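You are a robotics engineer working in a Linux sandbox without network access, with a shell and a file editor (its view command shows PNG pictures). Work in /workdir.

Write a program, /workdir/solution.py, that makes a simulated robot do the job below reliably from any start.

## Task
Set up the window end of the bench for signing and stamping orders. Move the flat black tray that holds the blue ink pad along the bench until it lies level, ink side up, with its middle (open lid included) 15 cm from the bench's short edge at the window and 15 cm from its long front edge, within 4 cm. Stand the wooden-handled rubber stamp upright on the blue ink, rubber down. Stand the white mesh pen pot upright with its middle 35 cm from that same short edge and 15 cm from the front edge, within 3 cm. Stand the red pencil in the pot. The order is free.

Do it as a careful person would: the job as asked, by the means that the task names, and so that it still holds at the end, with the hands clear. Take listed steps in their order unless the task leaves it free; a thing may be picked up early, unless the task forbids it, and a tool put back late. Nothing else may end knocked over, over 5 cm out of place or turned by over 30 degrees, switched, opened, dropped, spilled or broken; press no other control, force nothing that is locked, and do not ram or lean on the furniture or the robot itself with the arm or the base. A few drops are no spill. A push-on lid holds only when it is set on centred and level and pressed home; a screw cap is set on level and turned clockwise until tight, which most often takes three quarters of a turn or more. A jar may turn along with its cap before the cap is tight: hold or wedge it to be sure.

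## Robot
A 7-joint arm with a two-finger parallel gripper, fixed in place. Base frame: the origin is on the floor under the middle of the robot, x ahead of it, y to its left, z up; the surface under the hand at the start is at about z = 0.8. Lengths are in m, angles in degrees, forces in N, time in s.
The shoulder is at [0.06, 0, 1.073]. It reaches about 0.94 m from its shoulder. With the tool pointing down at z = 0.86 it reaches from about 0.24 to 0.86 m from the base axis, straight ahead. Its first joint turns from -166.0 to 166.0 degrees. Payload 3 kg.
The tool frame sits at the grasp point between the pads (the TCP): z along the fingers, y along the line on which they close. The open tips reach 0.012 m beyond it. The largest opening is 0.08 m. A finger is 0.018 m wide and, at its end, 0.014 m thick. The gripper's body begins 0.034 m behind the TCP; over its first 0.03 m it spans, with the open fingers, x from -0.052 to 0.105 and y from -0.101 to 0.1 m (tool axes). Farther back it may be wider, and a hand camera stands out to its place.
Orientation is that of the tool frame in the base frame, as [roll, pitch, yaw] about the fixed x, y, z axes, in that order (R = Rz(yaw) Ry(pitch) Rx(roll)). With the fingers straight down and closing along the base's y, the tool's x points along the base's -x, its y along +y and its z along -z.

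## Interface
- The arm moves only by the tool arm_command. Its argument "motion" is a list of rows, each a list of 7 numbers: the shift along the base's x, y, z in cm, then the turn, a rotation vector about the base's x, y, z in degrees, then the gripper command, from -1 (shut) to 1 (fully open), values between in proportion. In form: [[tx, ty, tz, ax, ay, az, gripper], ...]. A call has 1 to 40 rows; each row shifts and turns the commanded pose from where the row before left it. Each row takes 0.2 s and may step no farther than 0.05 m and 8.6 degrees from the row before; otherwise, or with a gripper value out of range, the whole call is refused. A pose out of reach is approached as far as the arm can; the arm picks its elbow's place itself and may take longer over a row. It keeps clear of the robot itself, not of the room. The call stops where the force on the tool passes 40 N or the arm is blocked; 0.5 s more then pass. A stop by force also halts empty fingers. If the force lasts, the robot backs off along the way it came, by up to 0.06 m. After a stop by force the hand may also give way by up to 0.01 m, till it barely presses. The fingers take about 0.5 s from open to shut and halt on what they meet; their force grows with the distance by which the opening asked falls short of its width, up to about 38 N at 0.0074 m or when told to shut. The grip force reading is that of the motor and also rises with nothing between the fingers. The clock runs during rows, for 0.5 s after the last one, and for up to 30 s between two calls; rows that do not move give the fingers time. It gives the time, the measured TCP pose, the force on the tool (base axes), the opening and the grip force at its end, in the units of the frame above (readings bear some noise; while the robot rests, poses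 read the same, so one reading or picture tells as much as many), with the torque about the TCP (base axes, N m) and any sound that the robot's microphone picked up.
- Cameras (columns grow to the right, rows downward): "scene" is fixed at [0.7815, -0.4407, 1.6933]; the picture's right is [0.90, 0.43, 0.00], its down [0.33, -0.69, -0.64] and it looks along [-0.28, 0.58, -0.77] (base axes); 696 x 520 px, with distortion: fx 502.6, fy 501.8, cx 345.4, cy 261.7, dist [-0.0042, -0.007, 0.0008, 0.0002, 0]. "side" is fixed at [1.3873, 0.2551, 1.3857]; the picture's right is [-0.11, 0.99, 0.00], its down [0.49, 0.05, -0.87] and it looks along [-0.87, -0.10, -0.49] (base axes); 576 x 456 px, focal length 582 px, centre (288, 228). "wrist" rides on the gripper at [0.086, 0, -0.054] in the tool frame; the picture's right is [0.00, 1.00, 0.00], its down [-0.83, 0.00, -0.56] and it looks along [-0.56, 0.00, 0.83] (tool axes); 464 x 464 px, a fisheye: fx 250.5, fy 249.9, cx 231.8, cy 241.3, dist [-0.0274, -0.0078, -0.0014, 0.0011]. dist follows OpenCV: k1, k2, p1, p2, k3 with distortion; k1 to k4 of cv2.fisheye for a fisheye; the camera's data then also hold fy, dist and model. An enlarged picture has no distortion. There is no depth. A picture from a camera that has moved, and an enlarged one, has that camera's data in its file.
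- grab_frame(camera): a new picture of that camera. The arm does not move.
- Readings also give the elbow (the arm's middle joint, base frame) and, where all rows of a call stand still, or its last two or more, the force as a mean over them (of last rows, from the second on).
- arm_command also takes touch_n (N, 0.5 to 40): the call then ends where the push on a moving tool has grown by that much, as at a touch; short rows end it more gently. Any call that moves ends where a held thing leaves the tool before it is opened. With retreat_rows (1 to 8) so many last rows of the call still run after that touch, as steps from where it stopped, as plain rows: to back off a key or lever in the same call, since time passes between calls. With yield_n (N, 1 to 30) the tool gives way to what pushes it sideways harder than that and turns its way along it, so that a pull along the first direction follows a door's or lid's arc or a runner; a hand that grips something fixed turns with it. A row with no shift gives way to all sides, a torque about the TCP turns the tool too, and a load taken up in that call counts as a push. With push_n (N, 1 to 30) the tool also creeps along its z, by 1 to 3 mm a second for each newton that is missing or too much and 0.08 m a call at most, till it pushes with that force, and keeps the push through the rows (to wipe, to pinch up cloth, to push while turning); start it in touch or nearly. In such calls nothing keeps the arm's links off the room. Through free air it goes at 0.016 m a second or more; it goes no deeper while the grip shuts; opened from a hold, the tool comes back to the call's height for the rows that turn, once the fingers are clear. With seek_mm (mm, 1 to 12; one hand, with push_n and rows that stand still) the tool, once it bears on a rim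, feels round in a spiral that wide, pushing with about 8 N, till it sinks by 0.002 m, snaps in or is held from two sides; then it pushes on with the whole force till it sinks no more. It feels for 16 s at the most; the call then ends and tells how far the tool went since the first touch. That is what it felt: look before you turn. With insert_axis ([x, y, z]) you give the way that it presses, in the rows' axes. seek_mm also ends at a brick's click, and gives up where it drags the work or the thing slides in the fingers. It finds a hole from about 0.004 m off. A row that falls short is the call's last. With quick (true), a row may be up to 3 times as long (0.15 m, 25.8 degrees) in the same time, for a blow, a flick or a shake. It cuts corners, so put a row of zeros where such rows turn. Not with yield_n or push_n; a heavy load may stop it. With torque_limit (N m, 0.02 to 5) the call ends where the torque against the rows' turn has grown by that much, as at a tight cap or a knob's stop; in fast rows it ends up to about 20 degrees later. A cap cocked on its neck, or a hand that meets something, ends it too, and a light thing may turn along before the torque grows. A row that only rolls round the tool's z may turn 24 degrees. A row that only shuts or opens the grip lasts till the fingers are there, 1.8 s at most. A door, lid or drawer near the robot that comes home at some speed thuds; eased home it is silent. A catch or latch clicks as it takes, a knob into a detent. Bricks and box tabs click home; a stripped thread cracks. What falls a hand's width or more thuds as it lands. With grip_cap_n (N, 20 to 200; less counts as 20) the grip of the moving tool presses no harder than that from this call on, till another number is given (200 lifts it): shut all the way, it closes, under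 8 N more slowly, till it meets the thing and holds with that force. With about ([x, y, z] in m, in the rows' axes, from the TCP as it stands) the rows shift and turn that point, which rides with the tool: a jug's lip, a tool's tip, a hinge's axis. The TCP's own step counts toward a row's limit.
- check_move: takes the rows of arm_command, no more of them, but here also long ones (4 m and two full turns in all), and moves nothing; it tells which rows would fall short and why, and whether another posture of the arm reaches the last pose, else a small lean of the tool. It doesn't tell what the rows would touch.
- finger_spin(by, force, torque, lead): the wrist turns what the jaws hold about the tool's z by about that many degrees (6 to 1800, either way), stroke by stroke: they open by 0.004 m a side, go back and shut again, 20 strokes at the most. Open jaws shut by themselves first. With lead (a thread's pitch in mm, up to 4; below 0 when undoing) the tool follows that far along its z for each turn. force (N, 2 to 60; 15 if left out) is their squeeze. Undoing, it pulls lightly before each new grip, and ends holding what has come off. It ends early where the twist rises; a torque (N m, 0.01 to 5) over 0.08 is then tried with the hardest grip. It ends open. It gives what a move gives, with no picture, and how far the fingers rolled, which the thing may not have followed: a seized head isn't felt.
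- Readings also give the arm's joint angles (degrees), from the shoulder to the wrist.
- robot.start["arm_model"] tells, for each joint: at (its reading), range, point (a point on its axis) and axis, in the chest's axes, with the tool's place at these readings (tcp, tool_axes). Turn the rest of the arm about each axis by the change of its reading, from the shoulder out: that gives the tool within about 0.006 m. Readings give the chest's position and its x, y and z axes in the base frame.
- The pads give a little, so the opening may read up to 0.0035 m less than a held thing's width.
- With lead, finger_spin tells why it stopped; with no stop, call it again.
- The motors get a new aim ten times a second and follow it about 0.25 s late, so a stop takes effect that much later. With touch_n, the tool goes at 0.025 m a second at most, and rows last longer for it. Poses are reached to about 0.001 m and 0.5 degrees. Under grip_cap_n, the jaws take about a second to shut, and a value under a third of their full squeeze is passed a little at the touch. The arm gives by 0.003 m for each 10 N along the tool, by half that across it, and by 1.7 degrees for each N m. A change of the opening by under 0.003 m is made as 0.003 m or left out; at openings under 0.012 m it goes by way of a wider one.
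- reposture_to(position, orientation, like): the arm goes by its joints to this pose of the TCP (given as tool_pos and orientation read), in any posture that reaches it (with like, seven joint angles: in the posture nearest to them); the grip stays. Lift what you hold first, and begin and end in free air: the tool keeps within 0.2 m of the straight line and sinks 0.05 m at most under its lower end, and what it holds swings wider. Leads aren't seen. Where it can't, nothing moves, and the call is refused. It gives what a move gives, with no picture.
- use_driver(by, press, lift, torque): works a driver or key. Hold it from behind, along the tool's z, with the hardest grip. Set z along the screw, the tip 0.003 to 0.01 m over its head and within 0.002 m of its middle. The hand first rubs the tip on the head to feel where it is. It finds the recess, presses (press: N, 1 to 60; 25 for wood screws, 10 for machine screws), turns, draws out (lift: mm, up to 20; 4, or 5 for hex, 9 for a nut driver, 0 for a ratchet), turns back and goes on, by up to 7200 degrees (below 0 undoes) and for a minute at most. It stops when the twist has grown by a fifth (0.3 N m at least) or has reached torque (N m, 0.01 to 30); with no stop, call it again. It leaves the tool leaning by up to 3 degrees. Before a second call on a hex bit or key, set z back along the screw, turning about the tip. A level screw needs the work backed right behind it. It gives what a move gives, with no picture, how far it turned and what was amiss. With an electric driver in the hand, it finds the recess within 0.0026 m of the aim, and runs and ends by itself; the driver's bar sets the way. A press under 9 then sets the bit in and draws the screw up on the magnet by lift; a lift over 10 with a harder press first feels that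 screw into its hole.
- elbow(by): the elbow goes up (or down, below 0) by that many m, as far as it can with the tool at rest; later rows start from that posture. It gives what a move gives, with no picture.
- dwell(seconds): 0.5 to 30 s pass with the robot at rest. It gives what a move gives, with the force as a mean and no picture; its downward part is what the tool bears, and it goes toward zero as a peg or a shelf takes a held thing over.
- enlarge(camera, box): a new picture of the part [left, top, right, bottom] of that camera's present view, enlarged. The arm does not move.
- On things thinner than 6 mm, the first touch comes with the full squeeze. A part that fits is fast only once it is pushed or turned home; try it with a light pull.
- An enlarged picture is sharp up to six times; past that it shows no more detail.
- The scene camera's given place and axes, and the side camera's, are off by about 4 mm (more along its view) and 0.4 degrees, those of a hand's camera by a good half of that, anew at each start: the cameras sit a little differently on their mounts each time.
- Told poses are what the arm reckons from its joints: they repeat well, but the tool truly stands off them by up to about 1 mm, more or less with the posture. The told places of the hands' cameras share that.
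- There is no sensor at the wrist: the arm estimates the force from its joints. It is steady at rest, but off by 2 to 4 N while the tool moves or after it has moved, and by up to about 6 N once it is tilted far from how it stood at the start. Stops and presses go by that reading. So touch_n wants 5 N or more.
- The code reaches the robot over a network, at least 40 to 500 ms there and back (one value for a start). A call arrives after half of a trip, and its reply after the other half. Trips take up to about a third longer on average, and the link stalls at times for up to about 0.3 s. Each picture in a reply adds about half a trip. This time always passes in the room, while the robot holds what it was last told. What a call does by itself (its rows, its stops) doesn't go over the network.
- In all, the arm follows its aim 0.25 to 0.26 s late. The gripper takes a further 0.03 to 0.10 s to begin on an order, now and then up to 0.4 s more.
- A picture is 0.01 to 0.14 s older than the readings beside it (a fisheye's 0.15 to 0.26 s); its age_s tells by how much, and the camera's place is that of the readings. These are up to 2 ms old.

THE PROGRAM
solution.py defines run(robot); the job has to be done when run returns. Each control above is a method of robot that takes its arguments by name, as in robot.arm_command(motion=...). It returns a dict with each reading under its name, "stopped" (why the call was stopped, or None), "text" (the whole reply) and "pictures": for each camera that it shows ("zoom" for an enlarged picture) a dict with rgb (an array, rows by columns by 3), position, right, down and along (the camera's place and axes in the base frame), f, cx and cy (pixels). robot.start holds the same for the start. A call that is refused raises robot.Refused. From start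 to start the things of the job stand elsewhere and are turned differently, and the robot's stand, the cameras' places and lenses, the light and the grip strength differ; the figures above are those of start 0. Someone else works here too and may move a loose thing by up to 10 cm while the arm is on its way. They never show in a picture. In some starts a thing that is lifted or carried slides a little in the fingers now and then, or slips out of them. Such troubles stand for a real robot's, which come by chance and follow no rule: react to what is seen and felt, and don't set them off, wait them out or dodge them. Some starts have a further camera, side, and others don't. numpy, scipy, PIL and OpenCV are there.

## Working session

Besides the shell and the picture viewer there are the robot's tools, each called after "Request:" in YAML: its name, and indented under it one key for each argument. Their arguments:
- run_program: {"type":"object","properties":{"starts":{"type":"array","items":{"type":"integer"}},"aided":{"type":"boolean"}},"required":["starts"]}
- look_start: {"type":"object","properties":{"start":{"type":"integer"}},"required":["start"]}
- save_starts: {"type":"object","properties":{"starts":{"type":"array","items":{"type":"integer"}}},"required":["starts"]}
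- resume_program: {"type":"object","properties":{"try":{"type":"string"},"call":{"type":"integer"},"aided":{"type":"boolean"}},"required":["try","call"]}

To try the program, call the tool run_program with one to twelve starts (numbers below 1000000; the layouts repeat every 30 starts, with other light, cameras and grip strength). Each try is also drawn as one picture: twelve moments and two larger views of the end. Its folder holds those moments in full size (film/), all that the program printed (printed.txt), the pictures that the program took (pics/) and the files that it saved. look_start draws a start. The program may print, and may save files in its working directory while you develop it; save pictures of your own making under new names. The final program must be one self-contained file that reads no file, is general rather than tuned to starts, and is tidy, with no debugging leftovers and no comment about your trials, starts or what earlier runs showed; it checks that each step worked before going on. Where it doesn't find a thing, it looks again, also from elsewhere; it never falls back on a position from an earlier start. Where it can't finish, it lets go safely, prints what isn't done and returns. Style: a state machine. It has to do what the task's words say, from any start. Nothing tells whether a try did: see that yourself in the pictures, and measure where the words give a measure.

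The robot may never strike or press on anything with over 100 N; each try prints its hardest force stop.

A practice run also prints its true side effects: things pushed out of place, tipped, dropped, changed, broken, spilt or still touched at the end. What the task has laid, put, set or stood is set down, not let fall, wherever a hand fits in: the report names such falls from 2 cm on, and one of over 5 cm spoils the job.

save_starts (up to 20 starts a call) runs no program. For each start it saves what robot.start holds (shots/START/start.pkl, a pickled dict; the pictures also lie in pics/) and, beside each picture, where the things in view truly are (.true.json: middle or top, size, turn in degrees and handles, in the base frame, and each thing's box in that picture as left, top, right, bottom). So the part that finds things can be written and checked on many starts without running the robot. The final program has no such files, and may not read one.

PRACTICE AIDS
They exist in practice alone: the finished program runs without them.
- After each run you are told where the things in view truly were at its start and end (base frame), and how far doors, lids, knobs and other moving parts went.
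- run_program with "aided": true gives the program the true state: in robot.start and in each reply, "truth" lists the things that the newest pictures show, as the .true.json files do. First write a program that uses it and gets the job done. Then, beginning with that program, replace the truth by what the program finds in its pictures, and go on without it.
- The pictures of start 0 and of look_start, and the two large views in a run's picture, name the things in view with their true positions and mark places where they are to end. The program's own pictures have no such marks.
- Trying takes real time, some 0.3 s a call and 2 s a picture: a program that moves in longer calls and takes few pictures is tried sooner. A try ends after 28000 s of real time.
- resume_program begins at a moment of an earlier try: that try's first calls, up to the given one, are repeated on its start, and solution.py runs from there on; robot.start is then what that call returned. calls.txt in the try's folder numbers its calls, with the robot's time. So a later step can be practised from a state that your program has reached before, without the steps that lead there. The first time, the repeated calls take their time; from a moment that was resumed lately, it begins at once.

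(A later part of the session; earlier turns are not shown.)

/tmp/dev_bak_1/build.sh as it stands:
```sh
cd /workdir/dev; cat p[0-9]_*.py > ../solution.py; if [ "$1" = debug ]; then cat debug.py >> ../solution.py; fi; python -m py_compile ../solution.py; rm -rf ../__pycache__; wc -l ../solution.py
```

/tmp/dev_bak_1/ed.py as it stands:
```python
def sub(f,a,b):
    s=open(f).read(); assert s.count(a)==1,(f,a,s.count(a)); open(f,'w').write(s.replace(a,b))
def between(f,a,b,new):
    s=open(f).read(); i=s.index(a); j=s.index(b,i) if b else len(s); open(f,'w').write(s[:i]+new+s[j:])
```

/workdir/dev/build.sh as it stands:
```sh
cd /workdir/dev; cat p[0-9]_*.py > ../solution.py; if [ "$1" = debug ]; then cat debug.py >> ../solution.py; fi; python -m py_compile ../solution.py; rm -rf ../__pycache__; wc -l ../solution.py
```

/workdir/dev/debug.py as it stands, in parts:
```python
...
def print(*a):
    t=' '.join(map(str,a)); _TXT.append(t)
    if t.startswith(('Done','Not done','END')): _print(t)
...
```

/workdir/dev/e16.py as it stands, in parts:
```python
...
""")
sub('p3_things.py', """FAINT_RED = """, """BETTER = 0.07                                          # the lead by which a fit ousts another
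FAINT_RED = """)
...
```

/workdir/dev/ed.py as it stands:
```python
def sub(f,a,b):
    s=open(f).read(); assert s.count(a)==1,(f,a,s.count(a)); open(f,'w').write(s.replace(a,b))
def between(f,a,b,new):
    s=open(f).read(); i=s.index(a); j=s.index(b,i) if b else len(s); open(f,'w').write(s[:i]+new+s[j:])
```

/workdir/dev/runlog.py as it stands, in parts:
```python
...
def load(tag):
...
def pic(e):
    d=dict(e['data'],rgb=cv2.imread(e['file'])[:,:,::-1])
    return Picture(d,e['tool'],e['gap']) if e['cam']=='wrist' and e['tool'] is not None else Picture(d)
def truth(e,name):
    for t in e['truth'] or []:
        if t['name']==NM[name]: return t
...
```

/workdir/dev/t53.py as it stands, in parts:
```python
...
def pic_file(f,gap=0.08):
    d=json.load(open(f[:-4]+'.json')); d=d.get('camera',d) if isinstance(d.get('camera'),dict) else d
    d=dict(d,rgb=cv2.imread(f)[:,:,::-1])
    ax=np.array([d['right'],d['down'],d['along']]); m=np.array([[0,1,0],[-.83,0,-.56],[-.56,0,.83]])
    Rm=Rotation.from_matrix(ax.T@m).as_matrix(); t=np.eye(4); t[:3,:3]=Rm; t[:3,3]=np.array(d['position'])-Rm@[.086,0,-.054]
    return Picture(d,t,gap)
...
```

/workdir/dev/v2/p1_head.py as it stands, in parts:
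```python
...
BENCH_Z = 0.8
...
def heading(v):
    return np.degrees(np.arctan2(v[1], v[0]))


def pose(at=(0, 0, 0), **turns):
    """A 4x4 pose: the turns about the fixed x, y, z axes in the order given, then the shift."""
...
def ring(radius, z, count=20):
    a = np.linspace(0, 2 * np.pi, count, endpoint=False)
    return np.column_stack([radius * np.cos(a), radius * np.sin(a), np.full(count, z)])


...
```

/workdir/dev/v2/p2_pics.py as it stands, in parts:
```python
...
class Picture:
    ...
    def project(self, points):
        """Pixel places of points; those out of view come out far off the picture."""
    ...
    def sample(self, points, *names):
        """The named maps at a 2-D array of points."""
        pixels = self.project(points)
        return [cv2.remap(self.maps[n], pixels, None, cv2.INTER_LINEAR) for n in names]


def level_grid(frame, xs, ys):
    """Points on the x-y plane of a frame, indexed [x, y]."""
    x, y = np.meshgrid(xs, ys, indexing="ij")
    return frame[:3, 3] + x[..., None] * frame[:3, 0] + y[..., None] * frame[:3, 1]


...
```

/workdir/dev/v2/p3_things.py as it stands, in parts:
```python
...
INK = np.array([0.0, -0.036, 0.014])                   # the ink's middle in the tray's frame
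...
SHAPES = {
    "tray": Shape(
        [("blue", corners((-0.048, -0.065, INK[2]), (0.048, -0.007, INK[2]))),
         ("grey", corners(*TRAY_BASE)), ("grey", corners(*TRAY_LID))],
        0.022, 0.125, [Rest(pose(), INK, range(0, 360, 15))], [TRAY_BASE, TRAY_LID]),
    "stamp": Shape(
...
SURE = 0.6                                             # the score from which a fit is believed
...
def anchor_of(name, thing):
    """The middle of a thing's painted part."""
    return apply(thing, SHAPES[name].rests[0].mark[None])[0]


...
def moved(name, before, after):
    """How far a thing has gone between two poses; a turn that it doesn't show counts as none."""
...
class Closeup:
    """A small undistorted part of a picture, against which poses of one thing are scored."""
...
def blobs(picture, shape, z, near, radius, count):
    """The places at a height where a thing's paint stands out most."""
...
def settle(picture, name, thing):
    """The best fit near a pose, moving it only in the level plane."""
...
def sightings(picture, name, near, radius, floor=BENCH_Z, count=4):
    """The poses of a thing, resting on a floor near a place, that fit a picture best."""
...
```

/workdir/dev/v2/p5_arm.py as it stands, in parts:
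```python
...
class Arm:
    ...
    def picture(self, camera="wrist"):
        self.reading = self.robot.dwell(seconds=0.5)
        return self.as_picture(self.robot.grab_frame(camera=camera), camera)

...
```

```bash
cd /workdir/dev && cat t53.py; ls /workdir/runs/047_start126/pics | grep png | tr '\n' ' '; cat mont.py
```

```text
from runlog import *
import builtins; print=builtins.print
def pic_file(f,gap=0.08):
    d=json.load(open(f[:-4]+'.json')); d=d.get('camera',d) if isinstance(d.get('camera'),dict) else d
    d=dict(d,rgb=cv2.imread(f)[:,:,::-1])
    ax=np.array([d['right'],d['down'],d['along']]); m=np.array([[0,1,0],[-.83,0,-.56],[-.56,0,.83]])
    Rm=Rotation.from_matrix(ax.T@m).as_matrix(); t=np.eye(4); t[:3,:3]=Rm; t[:3,3]=np.array(d['position'])-Rm@[.086,0,-.054]
    return Picture(d,t,gap)
if __name__=='__main__':
    fs=sorted(glob.glob('/workdir/runs/033_start23/pics/*_wrist.png'))
    T=pose([0.509,0.205,.8],z=125); F=T@pose(2*INK*[1,1,0],z=180)
    for f in fs[:19]:
        p=pic_file(f); s=max(sightings(p,'tray',T[:3,3],.16),key=lambda s:s.score,default=None)
        print(os.path.basename(f),round(np.linalg.norm(p.origin-T[:3,3]),2),'right %.2f flipped %.2f'%(settle(p,'tray',T).score,settle(p,'tray',F).score),s and (round(s.score,2),round(heading(s.pose[:3,0]))))
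000_scene.png 000_side.png 000_wrist.png 006_wrist.png 009_wrist.png 013_wrist.png 016_wrist.png 020_wrist.png 024_wrist.png 027_wrist.png 031_wrist.png 035_wrist.png 039_wrist.png 047_wrist.png 050_wrist.png 058_wrist.png 062_wrist.png 065_wrist.png 074_wrist.png 079_wrist.png 085_wrist.png 089_wrist.png 098_wrist.png 102_wrist.png 105_wrist.png 111_wrist.png 116_wrist.png 119_wrist.png 124_wrist.png 126_scene.png 129_wrist.png 132_wrist.png 136_wrist.png 139_wrist.png 143_wrist.png 146_wrist.png 150_wrist.png 153_wrist.png 158_wrist.png 160_scene.png 163_wrist.png 166_wrist.png 170_wrist.png 173_wrist.png 176_wrist.png 180_wrist.png 183_wrist.png 186_wrist.png 191_wrist.png 196_wrist.png 199_wrist.png 207_wrist.png 210_wrist.png 213_wrist.png 220_wrist.png 223_wrist.png 229_wrist.png 232_wrist.png 238_wrist.png 242_wrist.png 245_wrist.png 248_wrist.png 258_wrist.png 263_wrist.png 265_scene.png 268_wrist.png 271_wrist.png 274_wrist.png 277_wrist.png 281_wrist.png 284_wrist.png 287_wrist.png 290_wrist.png 295_wrist.png 298_wrist.png import sys, pickle, numpy as np, cv2
def mont(ims, cols, w=None):
    if w: ims=[cv2.resize(i,(w,int(i.shape[0]*w/i.shape[1])),interpolation=cv2.INTER_AREA) for i in ims]
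    H=max(i.shape[0] for i in ims); W=max(i.shape[1] for i in ims)
    rows=(len(ims)+cols-1)//cols
    o=np.zeros((rows*H,cols*W,3),np.uint8)
    for k,i in enumerate(ims):
        r,c=divmod(k,cols); o[r*H:r*H+i.shape[0],c*W:c*W+i.shape[1]]=i
    return o
if __name__=='__main__':
    cam=sys.argv[1]; ss=eval(sys.argv[2]); ims=[]
    for s in ss:
        d=pickle.load(open(f'shots/{s}/start.pkl','rb'))
        if cam not in d['pictures']: continue
        i=d['pictures'][cam]['rgb'][:,:,::-1].copy(); cv2.putText(i,str(s),(5,25),0,0.9,(0,255,255),2); ims.append(i)
    cv2.imwrite(sys.argv[3],mont(ims,int(sys.argv[4])))
```

View /workdir/runs/047_start126/film.png

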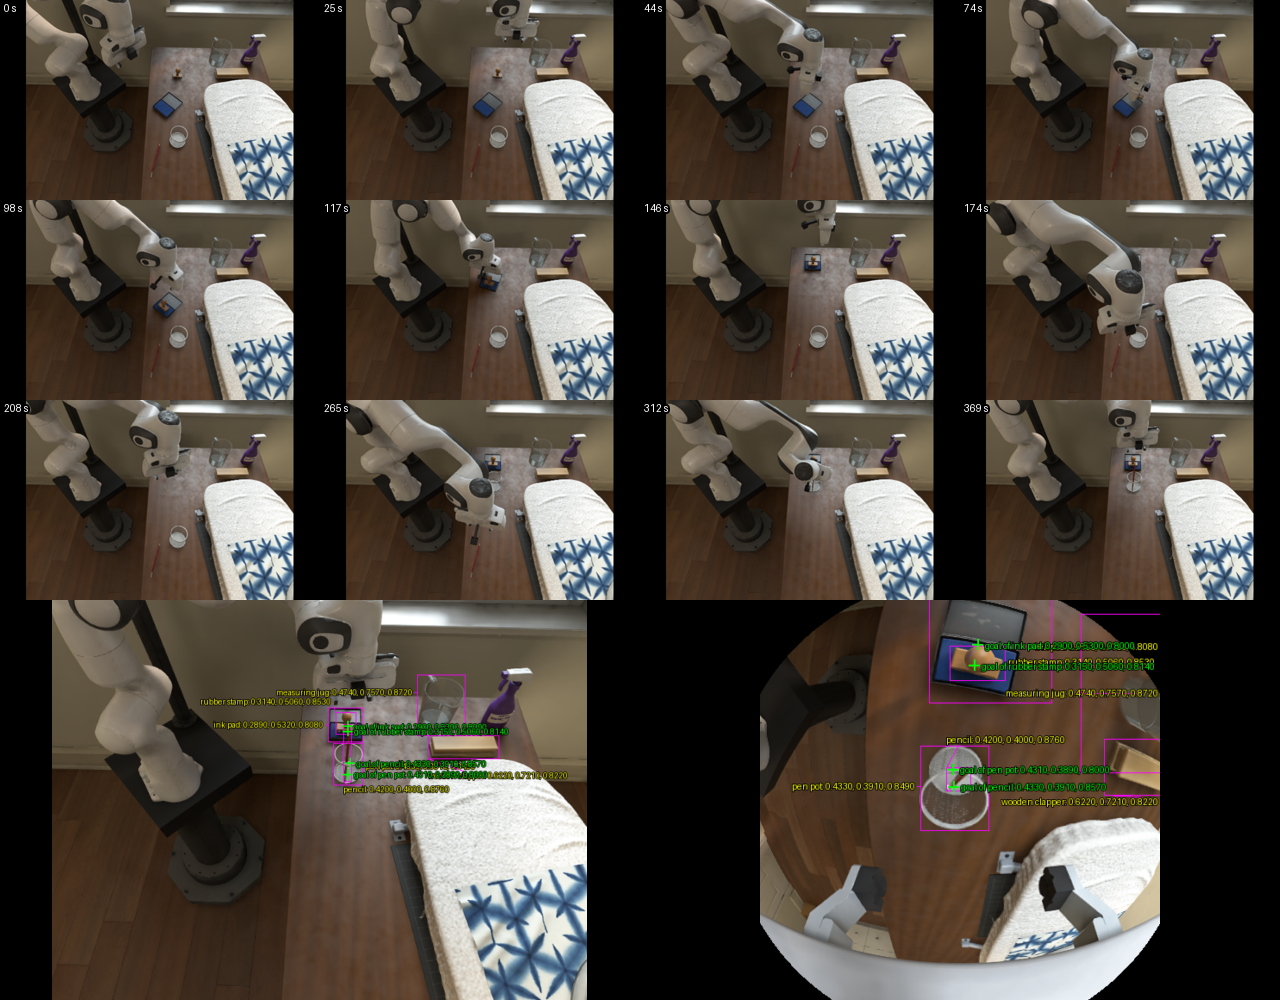

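```bash
cd /workdir/dev && cat > t63.py <<'E'
from t53 import *
fs=[f for f in sorted(glob.glob('/workdir/runs/047_start126/pics/*_wrist.png')) if int(os.path.basename(f)[:3]) in (111,116,119,124,129,132,143,146,295,298)]
T=pose([0.289,0.532,.8],z=45); ims=[]
for f in fs:
    p=pic_file(f); S=sightings(p,'tray',T[:3,3],.16); s=max(S,key=lambda s:s.score,default=None)
    bl=blobs(p,SHAPES['tray'],BENCH_Z+INK[2],T[:3,3],.16,4)
    print(os.path.basename(f),round(np.linalg.norm(p.origin-T[:3,3]),2),'right %.2f'%(settle(p,'tray',T).score),[(round(s.score,2),round(heading(s.pose[:3,0]))) for s in S],((bl-anchor_of('tray',T))[:,:2]*1000).round().tolist())
    c=Closeup(p,SHAPES['tray'],anchor_of('tray',T)); im=cv2.imread(f); px=p.project(anchor_of('tray',T)[None,None])[0,0]
    im=cv2.getRectSubPix(im,(200,200),(float(px[0]),float(px[1])))
    g=lambda m: cv2.cvtColor(np.uint8(np.clip(cv2.resize(m,(200,200)),0,1)*255),cv2.COLOR_GRAY2BGR)
    ims.append(np.vstack([im,g(c.paints['blue']),g(c.paints['grey']),g(c.counted['blue'])]))
cv2.imwrite('/workdir/m1.png',np.hstack(ims[:7]))
E
python t63.py
```

```text
111_wrist.png 0.2 right 0.72 [(np.float64(0.39), -53)] [[-23.0, -25.0]]
116_wrist.png 0.3 right 0.83 [(np.float64(0.33), -46)] [[-23.0, -25.0]]
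119_wrist.png 0.3 right 0.77 [(np.float64(0.31), 148), (np.float64(0.35), -53)] [[29.0, 11.0], [-15.0, -33.0]]
124_wrist.png 0.37 right 0.75 [(np.float64(0.39), -49), (np.float64(0.31), 150)] [[-23.0, -29.0], [29.0, 11.0]]
129_wrist.png 0.37 right 0.75 [(np.float64(0.4), -49), (np.float64(0.31), 150)] [[-23.0, -29.0], [29.0, 11.0]]
132_wrist.png 0.5 right 0.60 [(np.float64(0.27), -52), (np.float64(0.24), 114)] [[-19.0, -33.0], [29.0, 15.0]]
143_wrist.png 0.37 right 0.82 [(np.float64(0.4), -50)] [[-23.0, -21.0]]
146_wrist.png 0.45 right 0.00 [] []
295_wrist.png 0.35 right 0.77 [(np.float64(0.37), -46)] [[-19.0, -29.0]]
298_wrist.png 0.32 right 0.80 [(np.float64(0.37), -46), (np.float64(0.33), 150)] [[-19.0, -25.0], [29.0, 15.0]]
```

View /workdir/m1.png

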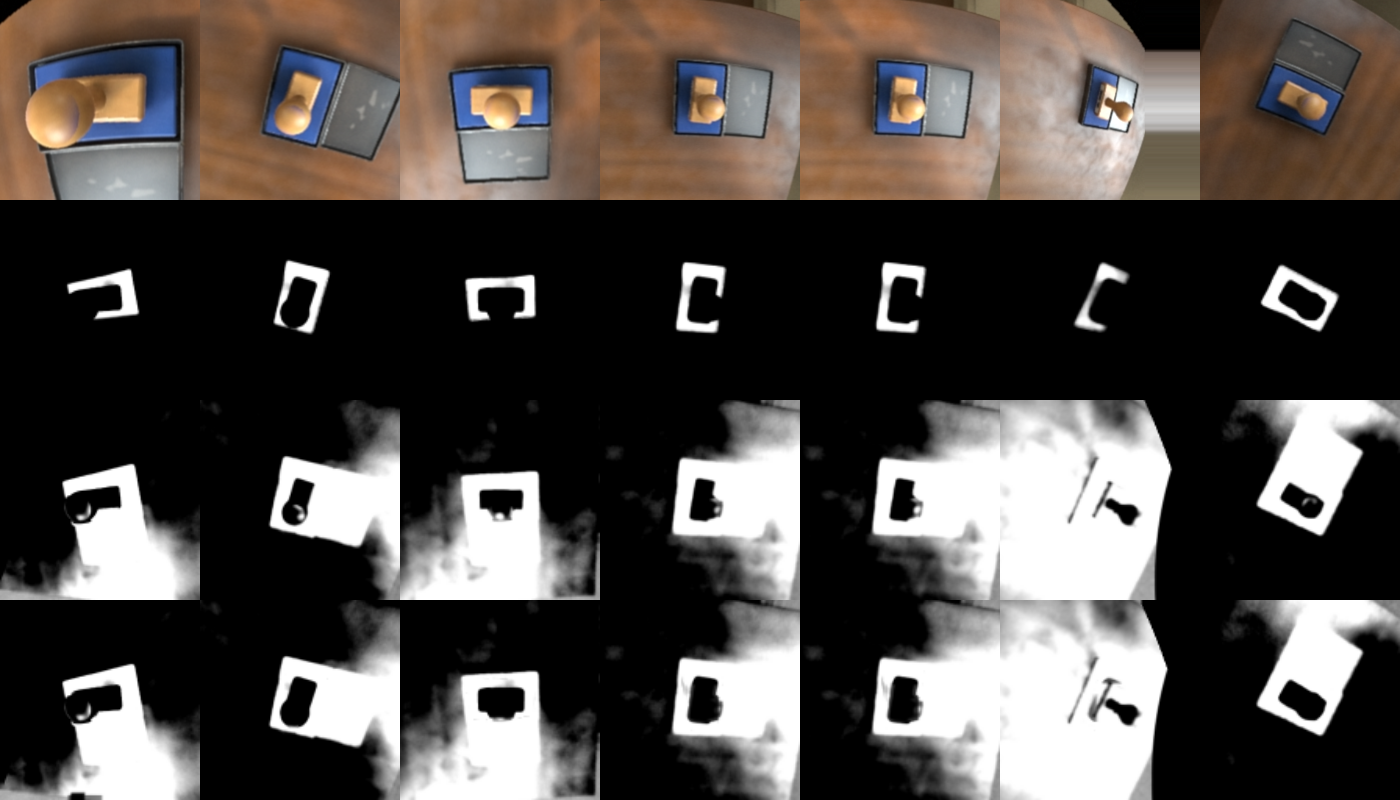

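```bash
cd /workdir/dev && cat > t64.py <<'E'
import os; os.environ['OMP_NUM_THREADS']='1'; os.environ['OPENBLAS_NUM_THREADS']='1'
from t53 import *
import multiprocessing as mp
from collections import Counter
def mk(k,kind):
    def blobs(picture, shape, z, near, radius, count):
        step = 0.004
        span = np.arange(-radius - 0.13, radius + 0.13, step)
        grid = level_grid(pose([near[0], near[1], z]), span, span)
        paint, seen = picture.sample(grid, shape.parts[0][0], "open")
        if k: paint=cv2.morphologyEx(paint,cv2.MORPH_CLOSE,cv2.getStructuringElement(kind,(k,k)))
        inner = cv2.GaussianBlur(paint * seen, (0, 0), shape.blob / step)
        paint = cv2.blur(paint, (3, 3))
        around = []
        for shift in np.round(ring(shape.size / step, 0, 16)[:, :2]).astype(int):
            there, known = [np.roll(m, shift, (0, 1)) for m in (paint, seen)]
            around.append(np.where(known > 0.9, there, inner))
        contrast = cv2.GaussianBlur(inner - np.sort(around, axis=0)[4:12].mean(0), (0, 0), 2)
        peaks = (contrast >= cv2.dilate(contrast, np.ones((11, 11)))) & (contrast > 0.015)
        peaks &= np.linalg.norm(grid[..., :2] - near[:2], axis=-1) < radius
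        return grid[peaks][np.argsort(-contrast[peaks])[:count]]
    return blobs
V={'old':mk(0,0),'r15':mk(15,cv2.MORPH_RECT),'r21':mk(21,cv2.MORPH_RECT),'e21':mk(21,cv2.MORPH_ELLIPSE),'r27':mk(27,cv2.MORPH_RECT)}
def one(tag):
    D,L=load(tag); out=Counter(); rng=np.random.default_rng(0)
    for e in L:
        t=truth(e,'tray'); s=truth(e,'stamp')
        if not t or e['cam']=='side': continue
        T=pose([*t['centre'][:2],.8],z=t['yaw'] if 'yaw' in t else t['turn'])
        if e['cam']=='wrist' and (np.linalg.norm(np.array(e['data']['position'])-T[:3,3])>.42 or e['tool'] is None): continue
        loaded=bool(s and s['centre'][2]>.85 and s['centre'][2]<.856)
        if e['cam']=='wrist' and rng.random()>(.5 if loaded else .12): continue
        p=pic(e)
        if e['cam']=='wrist' and settle(p,'tray',T).score<SURE: continue
        key=(e['cam'],loaded); out[key,'n']+=1
        for n,f in V.items():
            sightings.__globals__['blobs']=f
            S=sightings(p,'tray',np.array([.55,0,.8]),.75,count=3) if e['cam']=='scene' else sightings(p,'tray',T[:3,3],.3)
            b=max(S,key=lambda s:s.score,default=None)
            out[key,n]+=bool(b and b.score>SURE and moved('tray',b.pose,T)<(.03 if e['cam']=='scene' else .012))
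            out[key,n+'!']+=bool(b and b.score>SURE and moved('tray',b.pose,T)>.05)
    return out
if __name__=='__main__':
    tags=[os.path.basename(d) for d in sorted(glob.glob('/workdir/runs/02[678]_*')+glob.glob('/workdir/runs/038_*'))]
    print(truth(load(tags[0])[1][0],'tray'))
    with mp.Pool(2) as P: tot=sum(P.map(one,tags,1),Counter())
    for key in sorted({k[0] for k in tot}): print(key,tot[key,'n'],{n:(tot[key,n],tot[key,n+'!']) for n in V})
E
time python t64.py
```

```text
{'name': 'ink pad', 'centre': [0.475, 0.217, 0.808], 'size': [0.11, 0.144, 0.016], 'yaw': 157.0, 'tilt': 0, 'foot_top_z': [0.8, 0.816]}
('scene', False) 38 {'old': (35, 0), 'r15': (34, 0), 'r21': (36, 0), 'e21': (35, 0), 'r27': (36, 0)}
('scene', True) 2 {'old': (0, 0), 'r15': (1, 0), 'r21': (1, 0), 'e21': (1, 0), 'r27': (1, 0)}
('wrist', False) 90 {'old': (87, 0), 'r15': (86, 1), 'r21': (87, 0), 'e21': (87, 0), 'r27': (87, 0)}
('wrist', True) 116 {'old': (52, 0), 'r15': (106, 0), 'r21': (108, 0), 'e21': (106, 1), 'r27': (108, 0)}
real	1m19.647s
user	2m20.242s
sys	0m2.021s
```

```bash
cd /workdir/dev && python - <<'E'
from ed import *
sub('p3_things.py','''    paint, seen = picture.sample(grid, shape.parts[0][0], "open")
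''','''    paint, seen = picture.sample(grid, shape.parts[0][0], "open")
    if shape is SHAPES["tray"]:
        # The stamp may hide the middle of the ink.
        paint = cv2.morphologyEx(paint, cv2.MORPH_CLOSE, np.ones((21, 21)))
''')
E
python t63.py | cut -c1-150
cat > t65.py <<'E'
import os; os.environ['OMP_NUM_THREADS']='1'; os.environ['OPENBLAS_NUM_THREADS']='1'
from t53 import *
import multiprocessing as mp
from collections import Counter
# re-finding of each thing without a prior pose, in review / check / inspect pictures
def one(tag):
    D,L=load(tag); out=Counter(); bad=[]
    for e in L:
        if e['cam']!='wrist' or e['state'] not in('review','check','search'): continue
        t=truth(e,'tray'); s=truth(e,'stamp')
        if not t: continue
        T=pose([*t['centre'][:2],.8],z=t['yaw'])
        if np.linalg.norm(np.array(e['data']['position'])-T[:3,3])>.42: continue
        loaded=bool(s and s['centre'][2]>.85 and s['centre'][2]<.856)
        if not loaded: continue
        p=pic(e); r=settle(p,'tray',T).score
        if r<SURE: out['hidden']+=1; continue
        b=max(sightings(p,'tray',T[:3,3],.2),key=lambda s:s.score,default=None)
        ok=bool(b and b.score>SURE and moved('tray',b.pose,T)<.012); out[ok]+=1
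        if not ok: bad.append((tag,e['n'],e['state'],e['name'],round(r,2),b and (round(b.score,2),round(moved('tray',b.pose,T),3))))
    return out,bad
if __name__=='__main__':
    tags=[os.path.basename(d) for d in sorted(glob.glob('/workdir/runs/02[678]_*')+glob.glob('/workdir/runs/038_*'))]
    with mp.Pool(2) as P: R=P.map(one,tags,1)
    print(sum((r[0] for r in R),Counter()))
    for r in R:
        for b in r[1]: print(*b)
E
python t65.py
```

```text
111_wrist.png 0.2 right 0.72 [(np.float64(0.73), 45)] [[-11.0, -9.0]]
116_wrist.png 0.3 right 0.83 [(np.float64(0.83), 45)] [[-3.0, -1.0]]
119_wrist.png 0.3 right 0.77 [(np.float64(0.76), 45)] [[5.0, -5.0]]
124_wrist.png 0.37 right 0.75 [(np.float64(0.75), 45)] [[-3.0, -5.0]]
129_wrist.png 0.37 right 0.75 [(np.float64(0.75), 45)] [[-3.0, -5.0]]
132_wrist.png 0.5 right 0.60 [(np.float64(0.31), -50)] [[-15.0, -21.0]]
143_wrist.png 0.37 right 0.82 [(np.float64(0.82), 45)] [[1.0, 3.0]]
146_wrist.png 0.45 right 0.00 [] []
295_wrist.png 0.35 right 0.77 [(np.float64(0.76), 45)] [[-7.0, -9.0]]
298_wrist.png 0.32 right 0.80 [(np.float64(0.8), 45)] [[1.0, -1.0]]
Counter({True: 165, 'hidden': 40, False: 7})
026_start63 198 check None 0.79 (np.float64(0.52), np.float64(0.243))
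026_start65 125 review pot 0.61 (np.float64(0.33), np.float64(0.203))
026_start67 130 review pot 0.73 (np.float64(0.31), np.float64(0.161))
027_start106 128 review pot 0.63 (np.float64(0.3), np.float64(0.173))
027_start72 124 review pot 0.69 (np.float64(0.32), np.float64(0.183))
038_start99 151 review pot 0.64 (np.float64(0.25), np.float64(0.184))
038_start99 177 review pencil 0.61 (np.float64(0.31), np.float64(0.18))
```

```bash
cd /workdir/dev && sh build.sh && awk 'length>100' ../solution.py; md5sum ../solution.py; cp ../solution.py final_v3.py
```

```text
1710 ../solution.py
edd17f1df66e6fe9f055c6eb8de30dcb  ../solution.py
```

Request:
run_program:
  starts: [130,131,132,133,134,135,136,137,138,139]

```text
start 130: the program ran to its end; ended at 285 s after 207 calls; force stops 0; side effects: none; picture: runs/048_start130/film.png
truly, at the start (base frame, m): ink pad middle [0.466, 0.187, 0.808], turned 80.0 degrees; bench left end top [0.29, 0.488, 0.8], turned -45.0 degrees; rubber stamp middle [0.496, 0.429, 0.839], turned 2.0 degrees; ink pad top [0.502, 0.181, 0.814], turned 80.0 degrees; pen pot middle [0.743, 0.088, 0.849], turned 137.0 degrees; pencil middle [0.69, -0.045, 0.804], turned -101.0 degrees
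truly, at the end (base frame, m): ink pad middle [0.222, 0.529, 0.808], turned 60.0 degrees; bench left end top [0.29, 0.488, 0.8], turned -45.0 degrees; rubber stamp middle [0.255, 0.514, 0.853], turned 59.0 degrees; ink pad top [0.253, 0.511, 0.814], turned 60.0 degrees; pen pot middle [0.372, 0.381, 0.849], turned 138.0 degrees; pencil middle [0.365, 0.395, 0.875], turned -66.0 degrees; measuring jug middle [0.403, 0.757, 0.872], turned 155.0 degrees; wooden clapper middle [0.552, 0.721, 0.822], turned 48.0 degrees
truly, parts that move: water mist bottle trigger turns from 0 (shut) to 20 (open) degrees: -0 at the start, -0 to -0 on the way, -0 at the end; spray button slides from 0 (shut) to 5 (open) mm: -0 at the start, -0 to -0 on the way, -0 at the end; steam burst button slides from 0 (shut) to 5 (open) mm: -0 at the start, -0 to -0 on the way, -0 at the end
approach (stamp): it is not under the hand
approach (pot): it is not under the hand
carry (pot): stopped in row 6: the held thing left the tool; the commanded pose is now the measured one
Done.

start 131: the program ran to its end; ended at 315 s after 211 calls; force stops 0; side effects: none; picture: runs/048_start131/film.png
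truly, at the start (base frame, m): ink pad middle [0.625, 0.15, 0.808], turned 58.0 degrees; bench left end top [0.361, 0.559, 0.8], turned -45.0 degrees; rubber stamp middle [0.468, 0.247, 0.839], turned -120.0 degrees; ink pad top [0.655, 0.132, 0.814], turned 58.0 degrees; pen pot middle [0.765, 0.006, 0.849], turned -149.0 degrees; pencil middle [0.873, 0.059, 0.804], turned 143.0 degrees
truly, at the end (base frame, m): ink pad middle [0.29, 0.603, 0.808], turned -135.0 degrees; bench left end top [0.361, 0.559, 0.8], turned -45.0 degrees; rubber stamp middle [0.266, 0.631, 0.853], turned -136.0 degrees; ink pad top [0.265, 0.629, 0.814], turned -135.0 degrees; pen pot middle [0.43, 0.462, 0.849], turned -150.0 degrees; pencil middle [0.417, 0.47, 0.876], turned 146.0 degrees; measuring jug middle [0.474, 0.827, 0.872], turned 155.0 degrees; wooden clapper middle [0.622, 0.792, 0.822], turned 48.0 degrees
truly, parts that move: water mist bottle trigger turns from 0 (shut) to 20 (open) degrees: -0 at the start, -0 to -0 on the way, -0 at the end
Done.

start 132: the program ran to its end; ended at 299 s after 195 calls; force stops 0; side effects: none; picture: runs/048_start132/film.png
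truly, at the start (base frame, m): ink pad middle [0.572, 0.297, 0.808], turned 54.0 degrees; bench left end top [0.361, 0.488, 0.8], turned -45.0 degrees; rubber stamp middle [0.44, 0.26, 0.839], turned -90.0 degrees; ink pad top [0.601, 0.276, 0.814], turned 54.0 degrees; pen pot middle [0.655, 0.047, 0.849], turned 6.0 degrees; pencil middle [0.804, -0.011, 0.804], turned 94.0 degrees
truly, at the end (base frame, m): ink pad middle [0.284, 0.529, 0.808], turned 60.0 degrees; bench left end top [0.361, 0.488, 0.8], turned -45.0 degrees; rubber stamp middle [0.316, 0.511, 0.853], turned -123.0 degrees; ink pad top [0.316, 0.511, 0.814], turned 60.0 degrees; pen pot middle [0.43, 0.384, 0.849], turned -1.0 degrees; pencil middle [0.423, 0.398, 0.876], turned 116.0 degrees; measuring jug middle [0.474, 0.757, 0.872], turned 155.0 degrees; wooden clapper middle [0.622, 0.721, 0.822], turned 48.0 degrees
truly, parts that move: water mist bottle trigger turns from 0 (shut) to 20 (open) degrees: -0 at the start, -0 to -0 on the way, -0 at the end
carry (pencil): stopped in row 7: the held thing left the tool; the commanded pose is now the measured one
Done.

start 133: the program ran to its end; ended at 304 s after 183 calls; force stops 0; side effects: none; picture: runs/048_start133/film.png
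truly, at the start (base frame, m): ink pad middle [0.501, 0.275, 0.808], turned 154.0 degrees; bench left end top [0.325, 0.594, 0.8], turned -45.0 degrees; rubber stamp middle [0.46, 0.438, 0.839], turned 174.0 degrees; ink pad top [0.517, 0.308, 0.814], turned 154.0 degrees; pen pot middle [0.702, 0.292, 0.849], turned 132.0 degrees; pencil middle [0.943, 0.013, 0.804], turned 76.0 degrees
truly, at the end (base frame, m): ink pad middle [0.26, 0.634, 0.808], turned 150.0 degrees; bench left end top [0.325, 0.594, 0.8], turned -45.0 degrees; rubber stamp middle [0.274, 0.664, 0.853], turned 150.0 degrees; ink pad top [0.278, 0.665, 0.814], turned 150.0 degrees; pen pot middle [0.399, 0.494, 0.849], turned 135.0 degrees; pencil middle [0.41, 0.483, 0.875], turned 138.0 degrees; measuring jug middle [0.438, 0.863, 0.872], turned 155.0 degrees; wooden clapper middle [0.587, 0.827, 0.822], turned 48.0 degrees
truly, parts that move: water mist bottle trigger turns from 0 (shut) to 20 (open) degrees: -0 at the start, -0 to -0 on the way, -0 at the end
Done.

start 134: the program ran to its end; ended at 271 s after 190 calls; force stops 0; side effects: none; picture: runs/048_start134/film.png
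truly, at the start (base frame, m): ink pad middle [0.518, 0.18, 0.808], turned 21.0 degrees; bench left end top [0.325, 0.523, 0.8], turned -45.0 degrees; rubber stamp middle [0.525, 0.457, 0.839], turned 146.0 degrees; ink pad top [0.532, 0.147, 0.814], turned 21.0 degrees; pen pot middle [0.758, 0.047, 0.849], turned -22.0 degrees; pencil middle [0.792, -0.055, 0.804], turned -152.0 degrees
truly, at the end (base frame, m): ink pad middle [0.259, 0.563, 0.808], turned 75.0 degrees; bench left end top [0.325, 0.523, 0.8], turned -45.0 degrees; rubber stamp middle [0.296, 0.557, 0.853], turned -106.0 degrees; ink pad top [0.293, 0.554, 0.814], turned 75.0 degrees; pen pot middle [0.396, 0.422, 0.849], turned -15.0 degrees; pencil middle [0.406, 0.41, 0.876], turned -46.0 degrees; measuring jug middle [0.438, 0.792, 0.872], turned 155.0 degrees; wooden clapper middle [0.587, 0.757, 0.822], turned 48.0 degrees
truly, parts that move: water mist bottle trigger turns from 0 (shut) to 20 (open) degrees: -0 at the start, -0 to -0 on the way, -0 at the end
approach (pencil): it has moved
Done.

start 135: the program ran to its end; ended at 419 s after 240 calls; force stops 0; side effects: none; picture: runs/048_start135/film.png
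truly, at the start (base frame, m): ink pad middle [0.586, 0.174, 0.808], turned -45.0 degrees; bench left end top [0.361, 0.559, 0.8], turned -45.0 degrees; rubber stamp middle [0.511, 0.409, 0.839], turned -104.0 degrees; ink pad top [0.561, 0.149, 0.814], turned -45.0 degrees; pen pot middle [0.866, 0.016, 0.849], turned 47.0 degrees; pencil middle [0.817, -0.047, 0.804], turned -33.0 degrees
truly, at the end (base frame, m): ink pad middle [0.293, 0.595, 0.808], turned -45.0 degrees; bench left end top [0.361, 0.559, 0.8], turned -45.0 degrees; rubber stamp middle [0.27, 0.568, 0.853], turned -44.0 degrees; ink pad top [0.267, 0.57, 0.814], turned -45.0 degrees; pen pot middle [0.431, 0.453, 0.849], turned 45.0 degrees; pencil middle [0.426, 0.468, 0.875], turned -59.0 degrees; measuring jug middle [0.474, 0.827, 0.872], turned 155.0 degrees; wooden clapper middle [0.622, 0.792, 0.822], turned 48.0 degrees
truly, parts that move: water mist bottle trigger turns from 0 (shut) to 20 (open) degrees: -0 at the start, -0 to -0 on the way, -0 at the end
carry (pencil): stopped in row 9: the held thing left the tool; the commanded pose is now the measured one
Done.

start 136: the program ran to its end; ended at 312 s after 229 calls; force stops 0; side effects: none; picture: runs/048_start136/film.png
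truly, at the start (base frame, m): ink pad middle [0.585, 0.235, 0.808], turned -36.0 degrees; bench left end top [0.325, 0.523, 0.8], turned -45.0 degrees; rubber stamp middle [0.456, 0.544, 0.839], turned -78.0 degrees; ink pad top [0.564, 0.205, 0.814], turned -36.0 degrees; pen pot middle [0.665, 0.124, 0.849], turned 34.0 degrees; pencil middle [0.777, 0.006, 0.804], turned -36.0 degrees
truly, at the end (base frame, m): ink pad middle [0.258, 0.561, 0.808], turned 60.0 degrees; bench left end top [0.325, 0.523, 0.8], turned -45.0 degrees; rubber stamp middle [0.291, 0.543, 0.853], turned -121.0 degrees; ink pad top [0.289, 0.543, 0.814], turned 60.0 degrees; pen pot middle [0.399, 0.421, 0.849], turned 34.0 degrees; pencil middle [0.387, 0.431, 0.876], turned 140.0 degrees; measuring jug middle [0.438, 0.792, 0.872], turned 155.0 degrees; wooden clapper middle [0.587, 0.757, 0.822], turned 48.0 degrees
truly, parts that move: water mist bottle trigger turns from 0 (shut) to 20 (open) degrees: -0 at the start, -0 to -0 on the way, -0 at the end
carry (pencil): stopped in row 4: the held thing left the tool; the commanded pose is now the measured one
carry (pencil): stopped in row 10: the held thing left the tool; the commanded pose is now the measured one
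Done.

start 137: the program ran to its end; ended at 369 s after 266 calls; force stops 0; side effects: none; picture: runs/048_start137/film.png
truly, at the start (base frame, m): ink pad middle [0.616, 0.076, 0.808], turned -53.0 degrees; bench left end top [0.325, 0.523, 0.8], turned -45.0 degrees; rubber stamp middle [0.51, 0.175, 0.839], turned 89.0 degrees; ink pad top [0.587, 0.054, 0.814], turned -53.0 degrees; pen pot middle [0.707, 0.184, 0.849], turned -45.0 degrees; pencil middle [0.914, 0.042, 0.804], turned -50.0 degrees
truly, at the end (base frame, m): ink pad middle [0.262, 0.562, 0.808], turned -60.0 degrees; bench left end top [0.325, 0.523, 0.8], turned -45.0 degrees; rubber stamp middle [0.228, 0.543, 0.853], turned 121.0 degrees; ink pad top [0.231, 0.543, 0.814], turned -60.0 degrees; pen pot middle [0.402, 0.419, 0.849], turned -45.0 degrees; pencil middle [0.394, 0.431, 0.875], turned -61.0 degrees; measuring jug middle [0.438, 0.792, 0.872], turned 155.0 degrees; wooden clapper middle [0.587, 0.757, 0.822], turned 48.0 degrees
truly, parts that move: water mist bottle trigger turns from 0 (shut) to 20 (open) degrees: -0 at the start, -0 to -0 on the way, -0 at the end
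approach (tray): it has moved
Done.

start 138: the program ran to its end; ended at 350 s after 221 calls; force stops 0; side effects: none; picture: runs/048_start138/film.png
truly, at the start (base frame, m): ink pad middle [0.45, 0.296, 0.808], turned -3.0 degrees; bench left end top [0.29, 0.559, 0.8], turned -45.0 degrees; rubber stamp middle [0.494, 0.544, 0.839], turned 139.0 degrees; ink pad top [0.449, 0.26, 0.814], turned -3.0 degrees; pen pot middle [0.588, 0.184, 0.849], turned 78.0 degrees; pencil middle [0.689, 0.057, 0.804], turned 98.0 degrees
truly, at the end (base frame, m): ink pad middle [0.222, 0.599, 0.808], turned 45.0 degrees; bench left end top [0.29, 0.559, 0.8], turned -45.0 degrees; rubber stamp middle [0.25, 0.572, 0.853], turned 46.0 degrees; ink pad top [0.247, 0.574, 0.814], turned 45.0 degrees; pen pot middle [0.363, 0.456, 0.849], turned 76.0 degrees; pencil middle [0.354, 0.469, 0.876], turned 121.0 degrees; measuring jug middle [0.403, 0.827, 0.872], turned 155.0 degrees; wooden clapper middle [0.552, 0.792, 0.822], turned 48.0 degrees
truly, parts that move: water mist bottle trigger turns from 0 (shut) to 20 (open) degrees: -0 at the start, -0 to -0 on the way, -0 at the end
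grasp (stamp): stopped in row 3: the held thing left the tool; the commanded pose is now the measured one
Done.

start 139: the program ran to its end; ended at 376 s after 240 calls; force stops 0; side effects: none; picture: runs/048_start139/film.png
truly, at the start (base frame, m): ink pad middle [0.493, 0.278, 0.808], turned -125.0 degrees; bench left end top [0.29, 0.488, 0.8], turned -45.0 degrees; rubber stamp middle [0.429, 0.446, 0.839], turned -58.0 degrees; ink pad top [0.463, 0.299, 0.814], turned -125.0 degrees; pen pot middle [0.634, -0.021, 0.849], turned 124.0 degrees; pencil middle [0.838, -0.125, 0.804], turned 139.0 degrees
truly, at the end (base frame, m): ink pad middle [0.219, 0.53, 0.808], turned -90.0 degrees; bench left end top [0.29, 0.488, 0.8], turned -45.0 degrees; rubber stamp middle [0.18, 0.531, 0.853], turned 90.0 degrees; ink pad top [0.183, 0.529, 0.814], turned -90.0 degrees; pen pot middle [0.359, 0.388, 0.849], turned 124.0 degrees; pencil middle [0.346, 0.398, 0.876], turned 140.0 degrees; measuring jug middle [0.403, 0.757, 0.872], turned 155.0 degrees; wooden clapper middle [0.552, 0.721, 0.822], turned 48.0 degrees
truly, parts that move: water mist bottle trigger turns from 0 (shut) to 20 (open) degrees: -0 at the start, -0 to -0 on the way, -0 at the end
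carry (pencil): stopped in row 8: the held thing left the tool; the commanded pose is now the measured one
approach (pencil): it has moved
Done.
```

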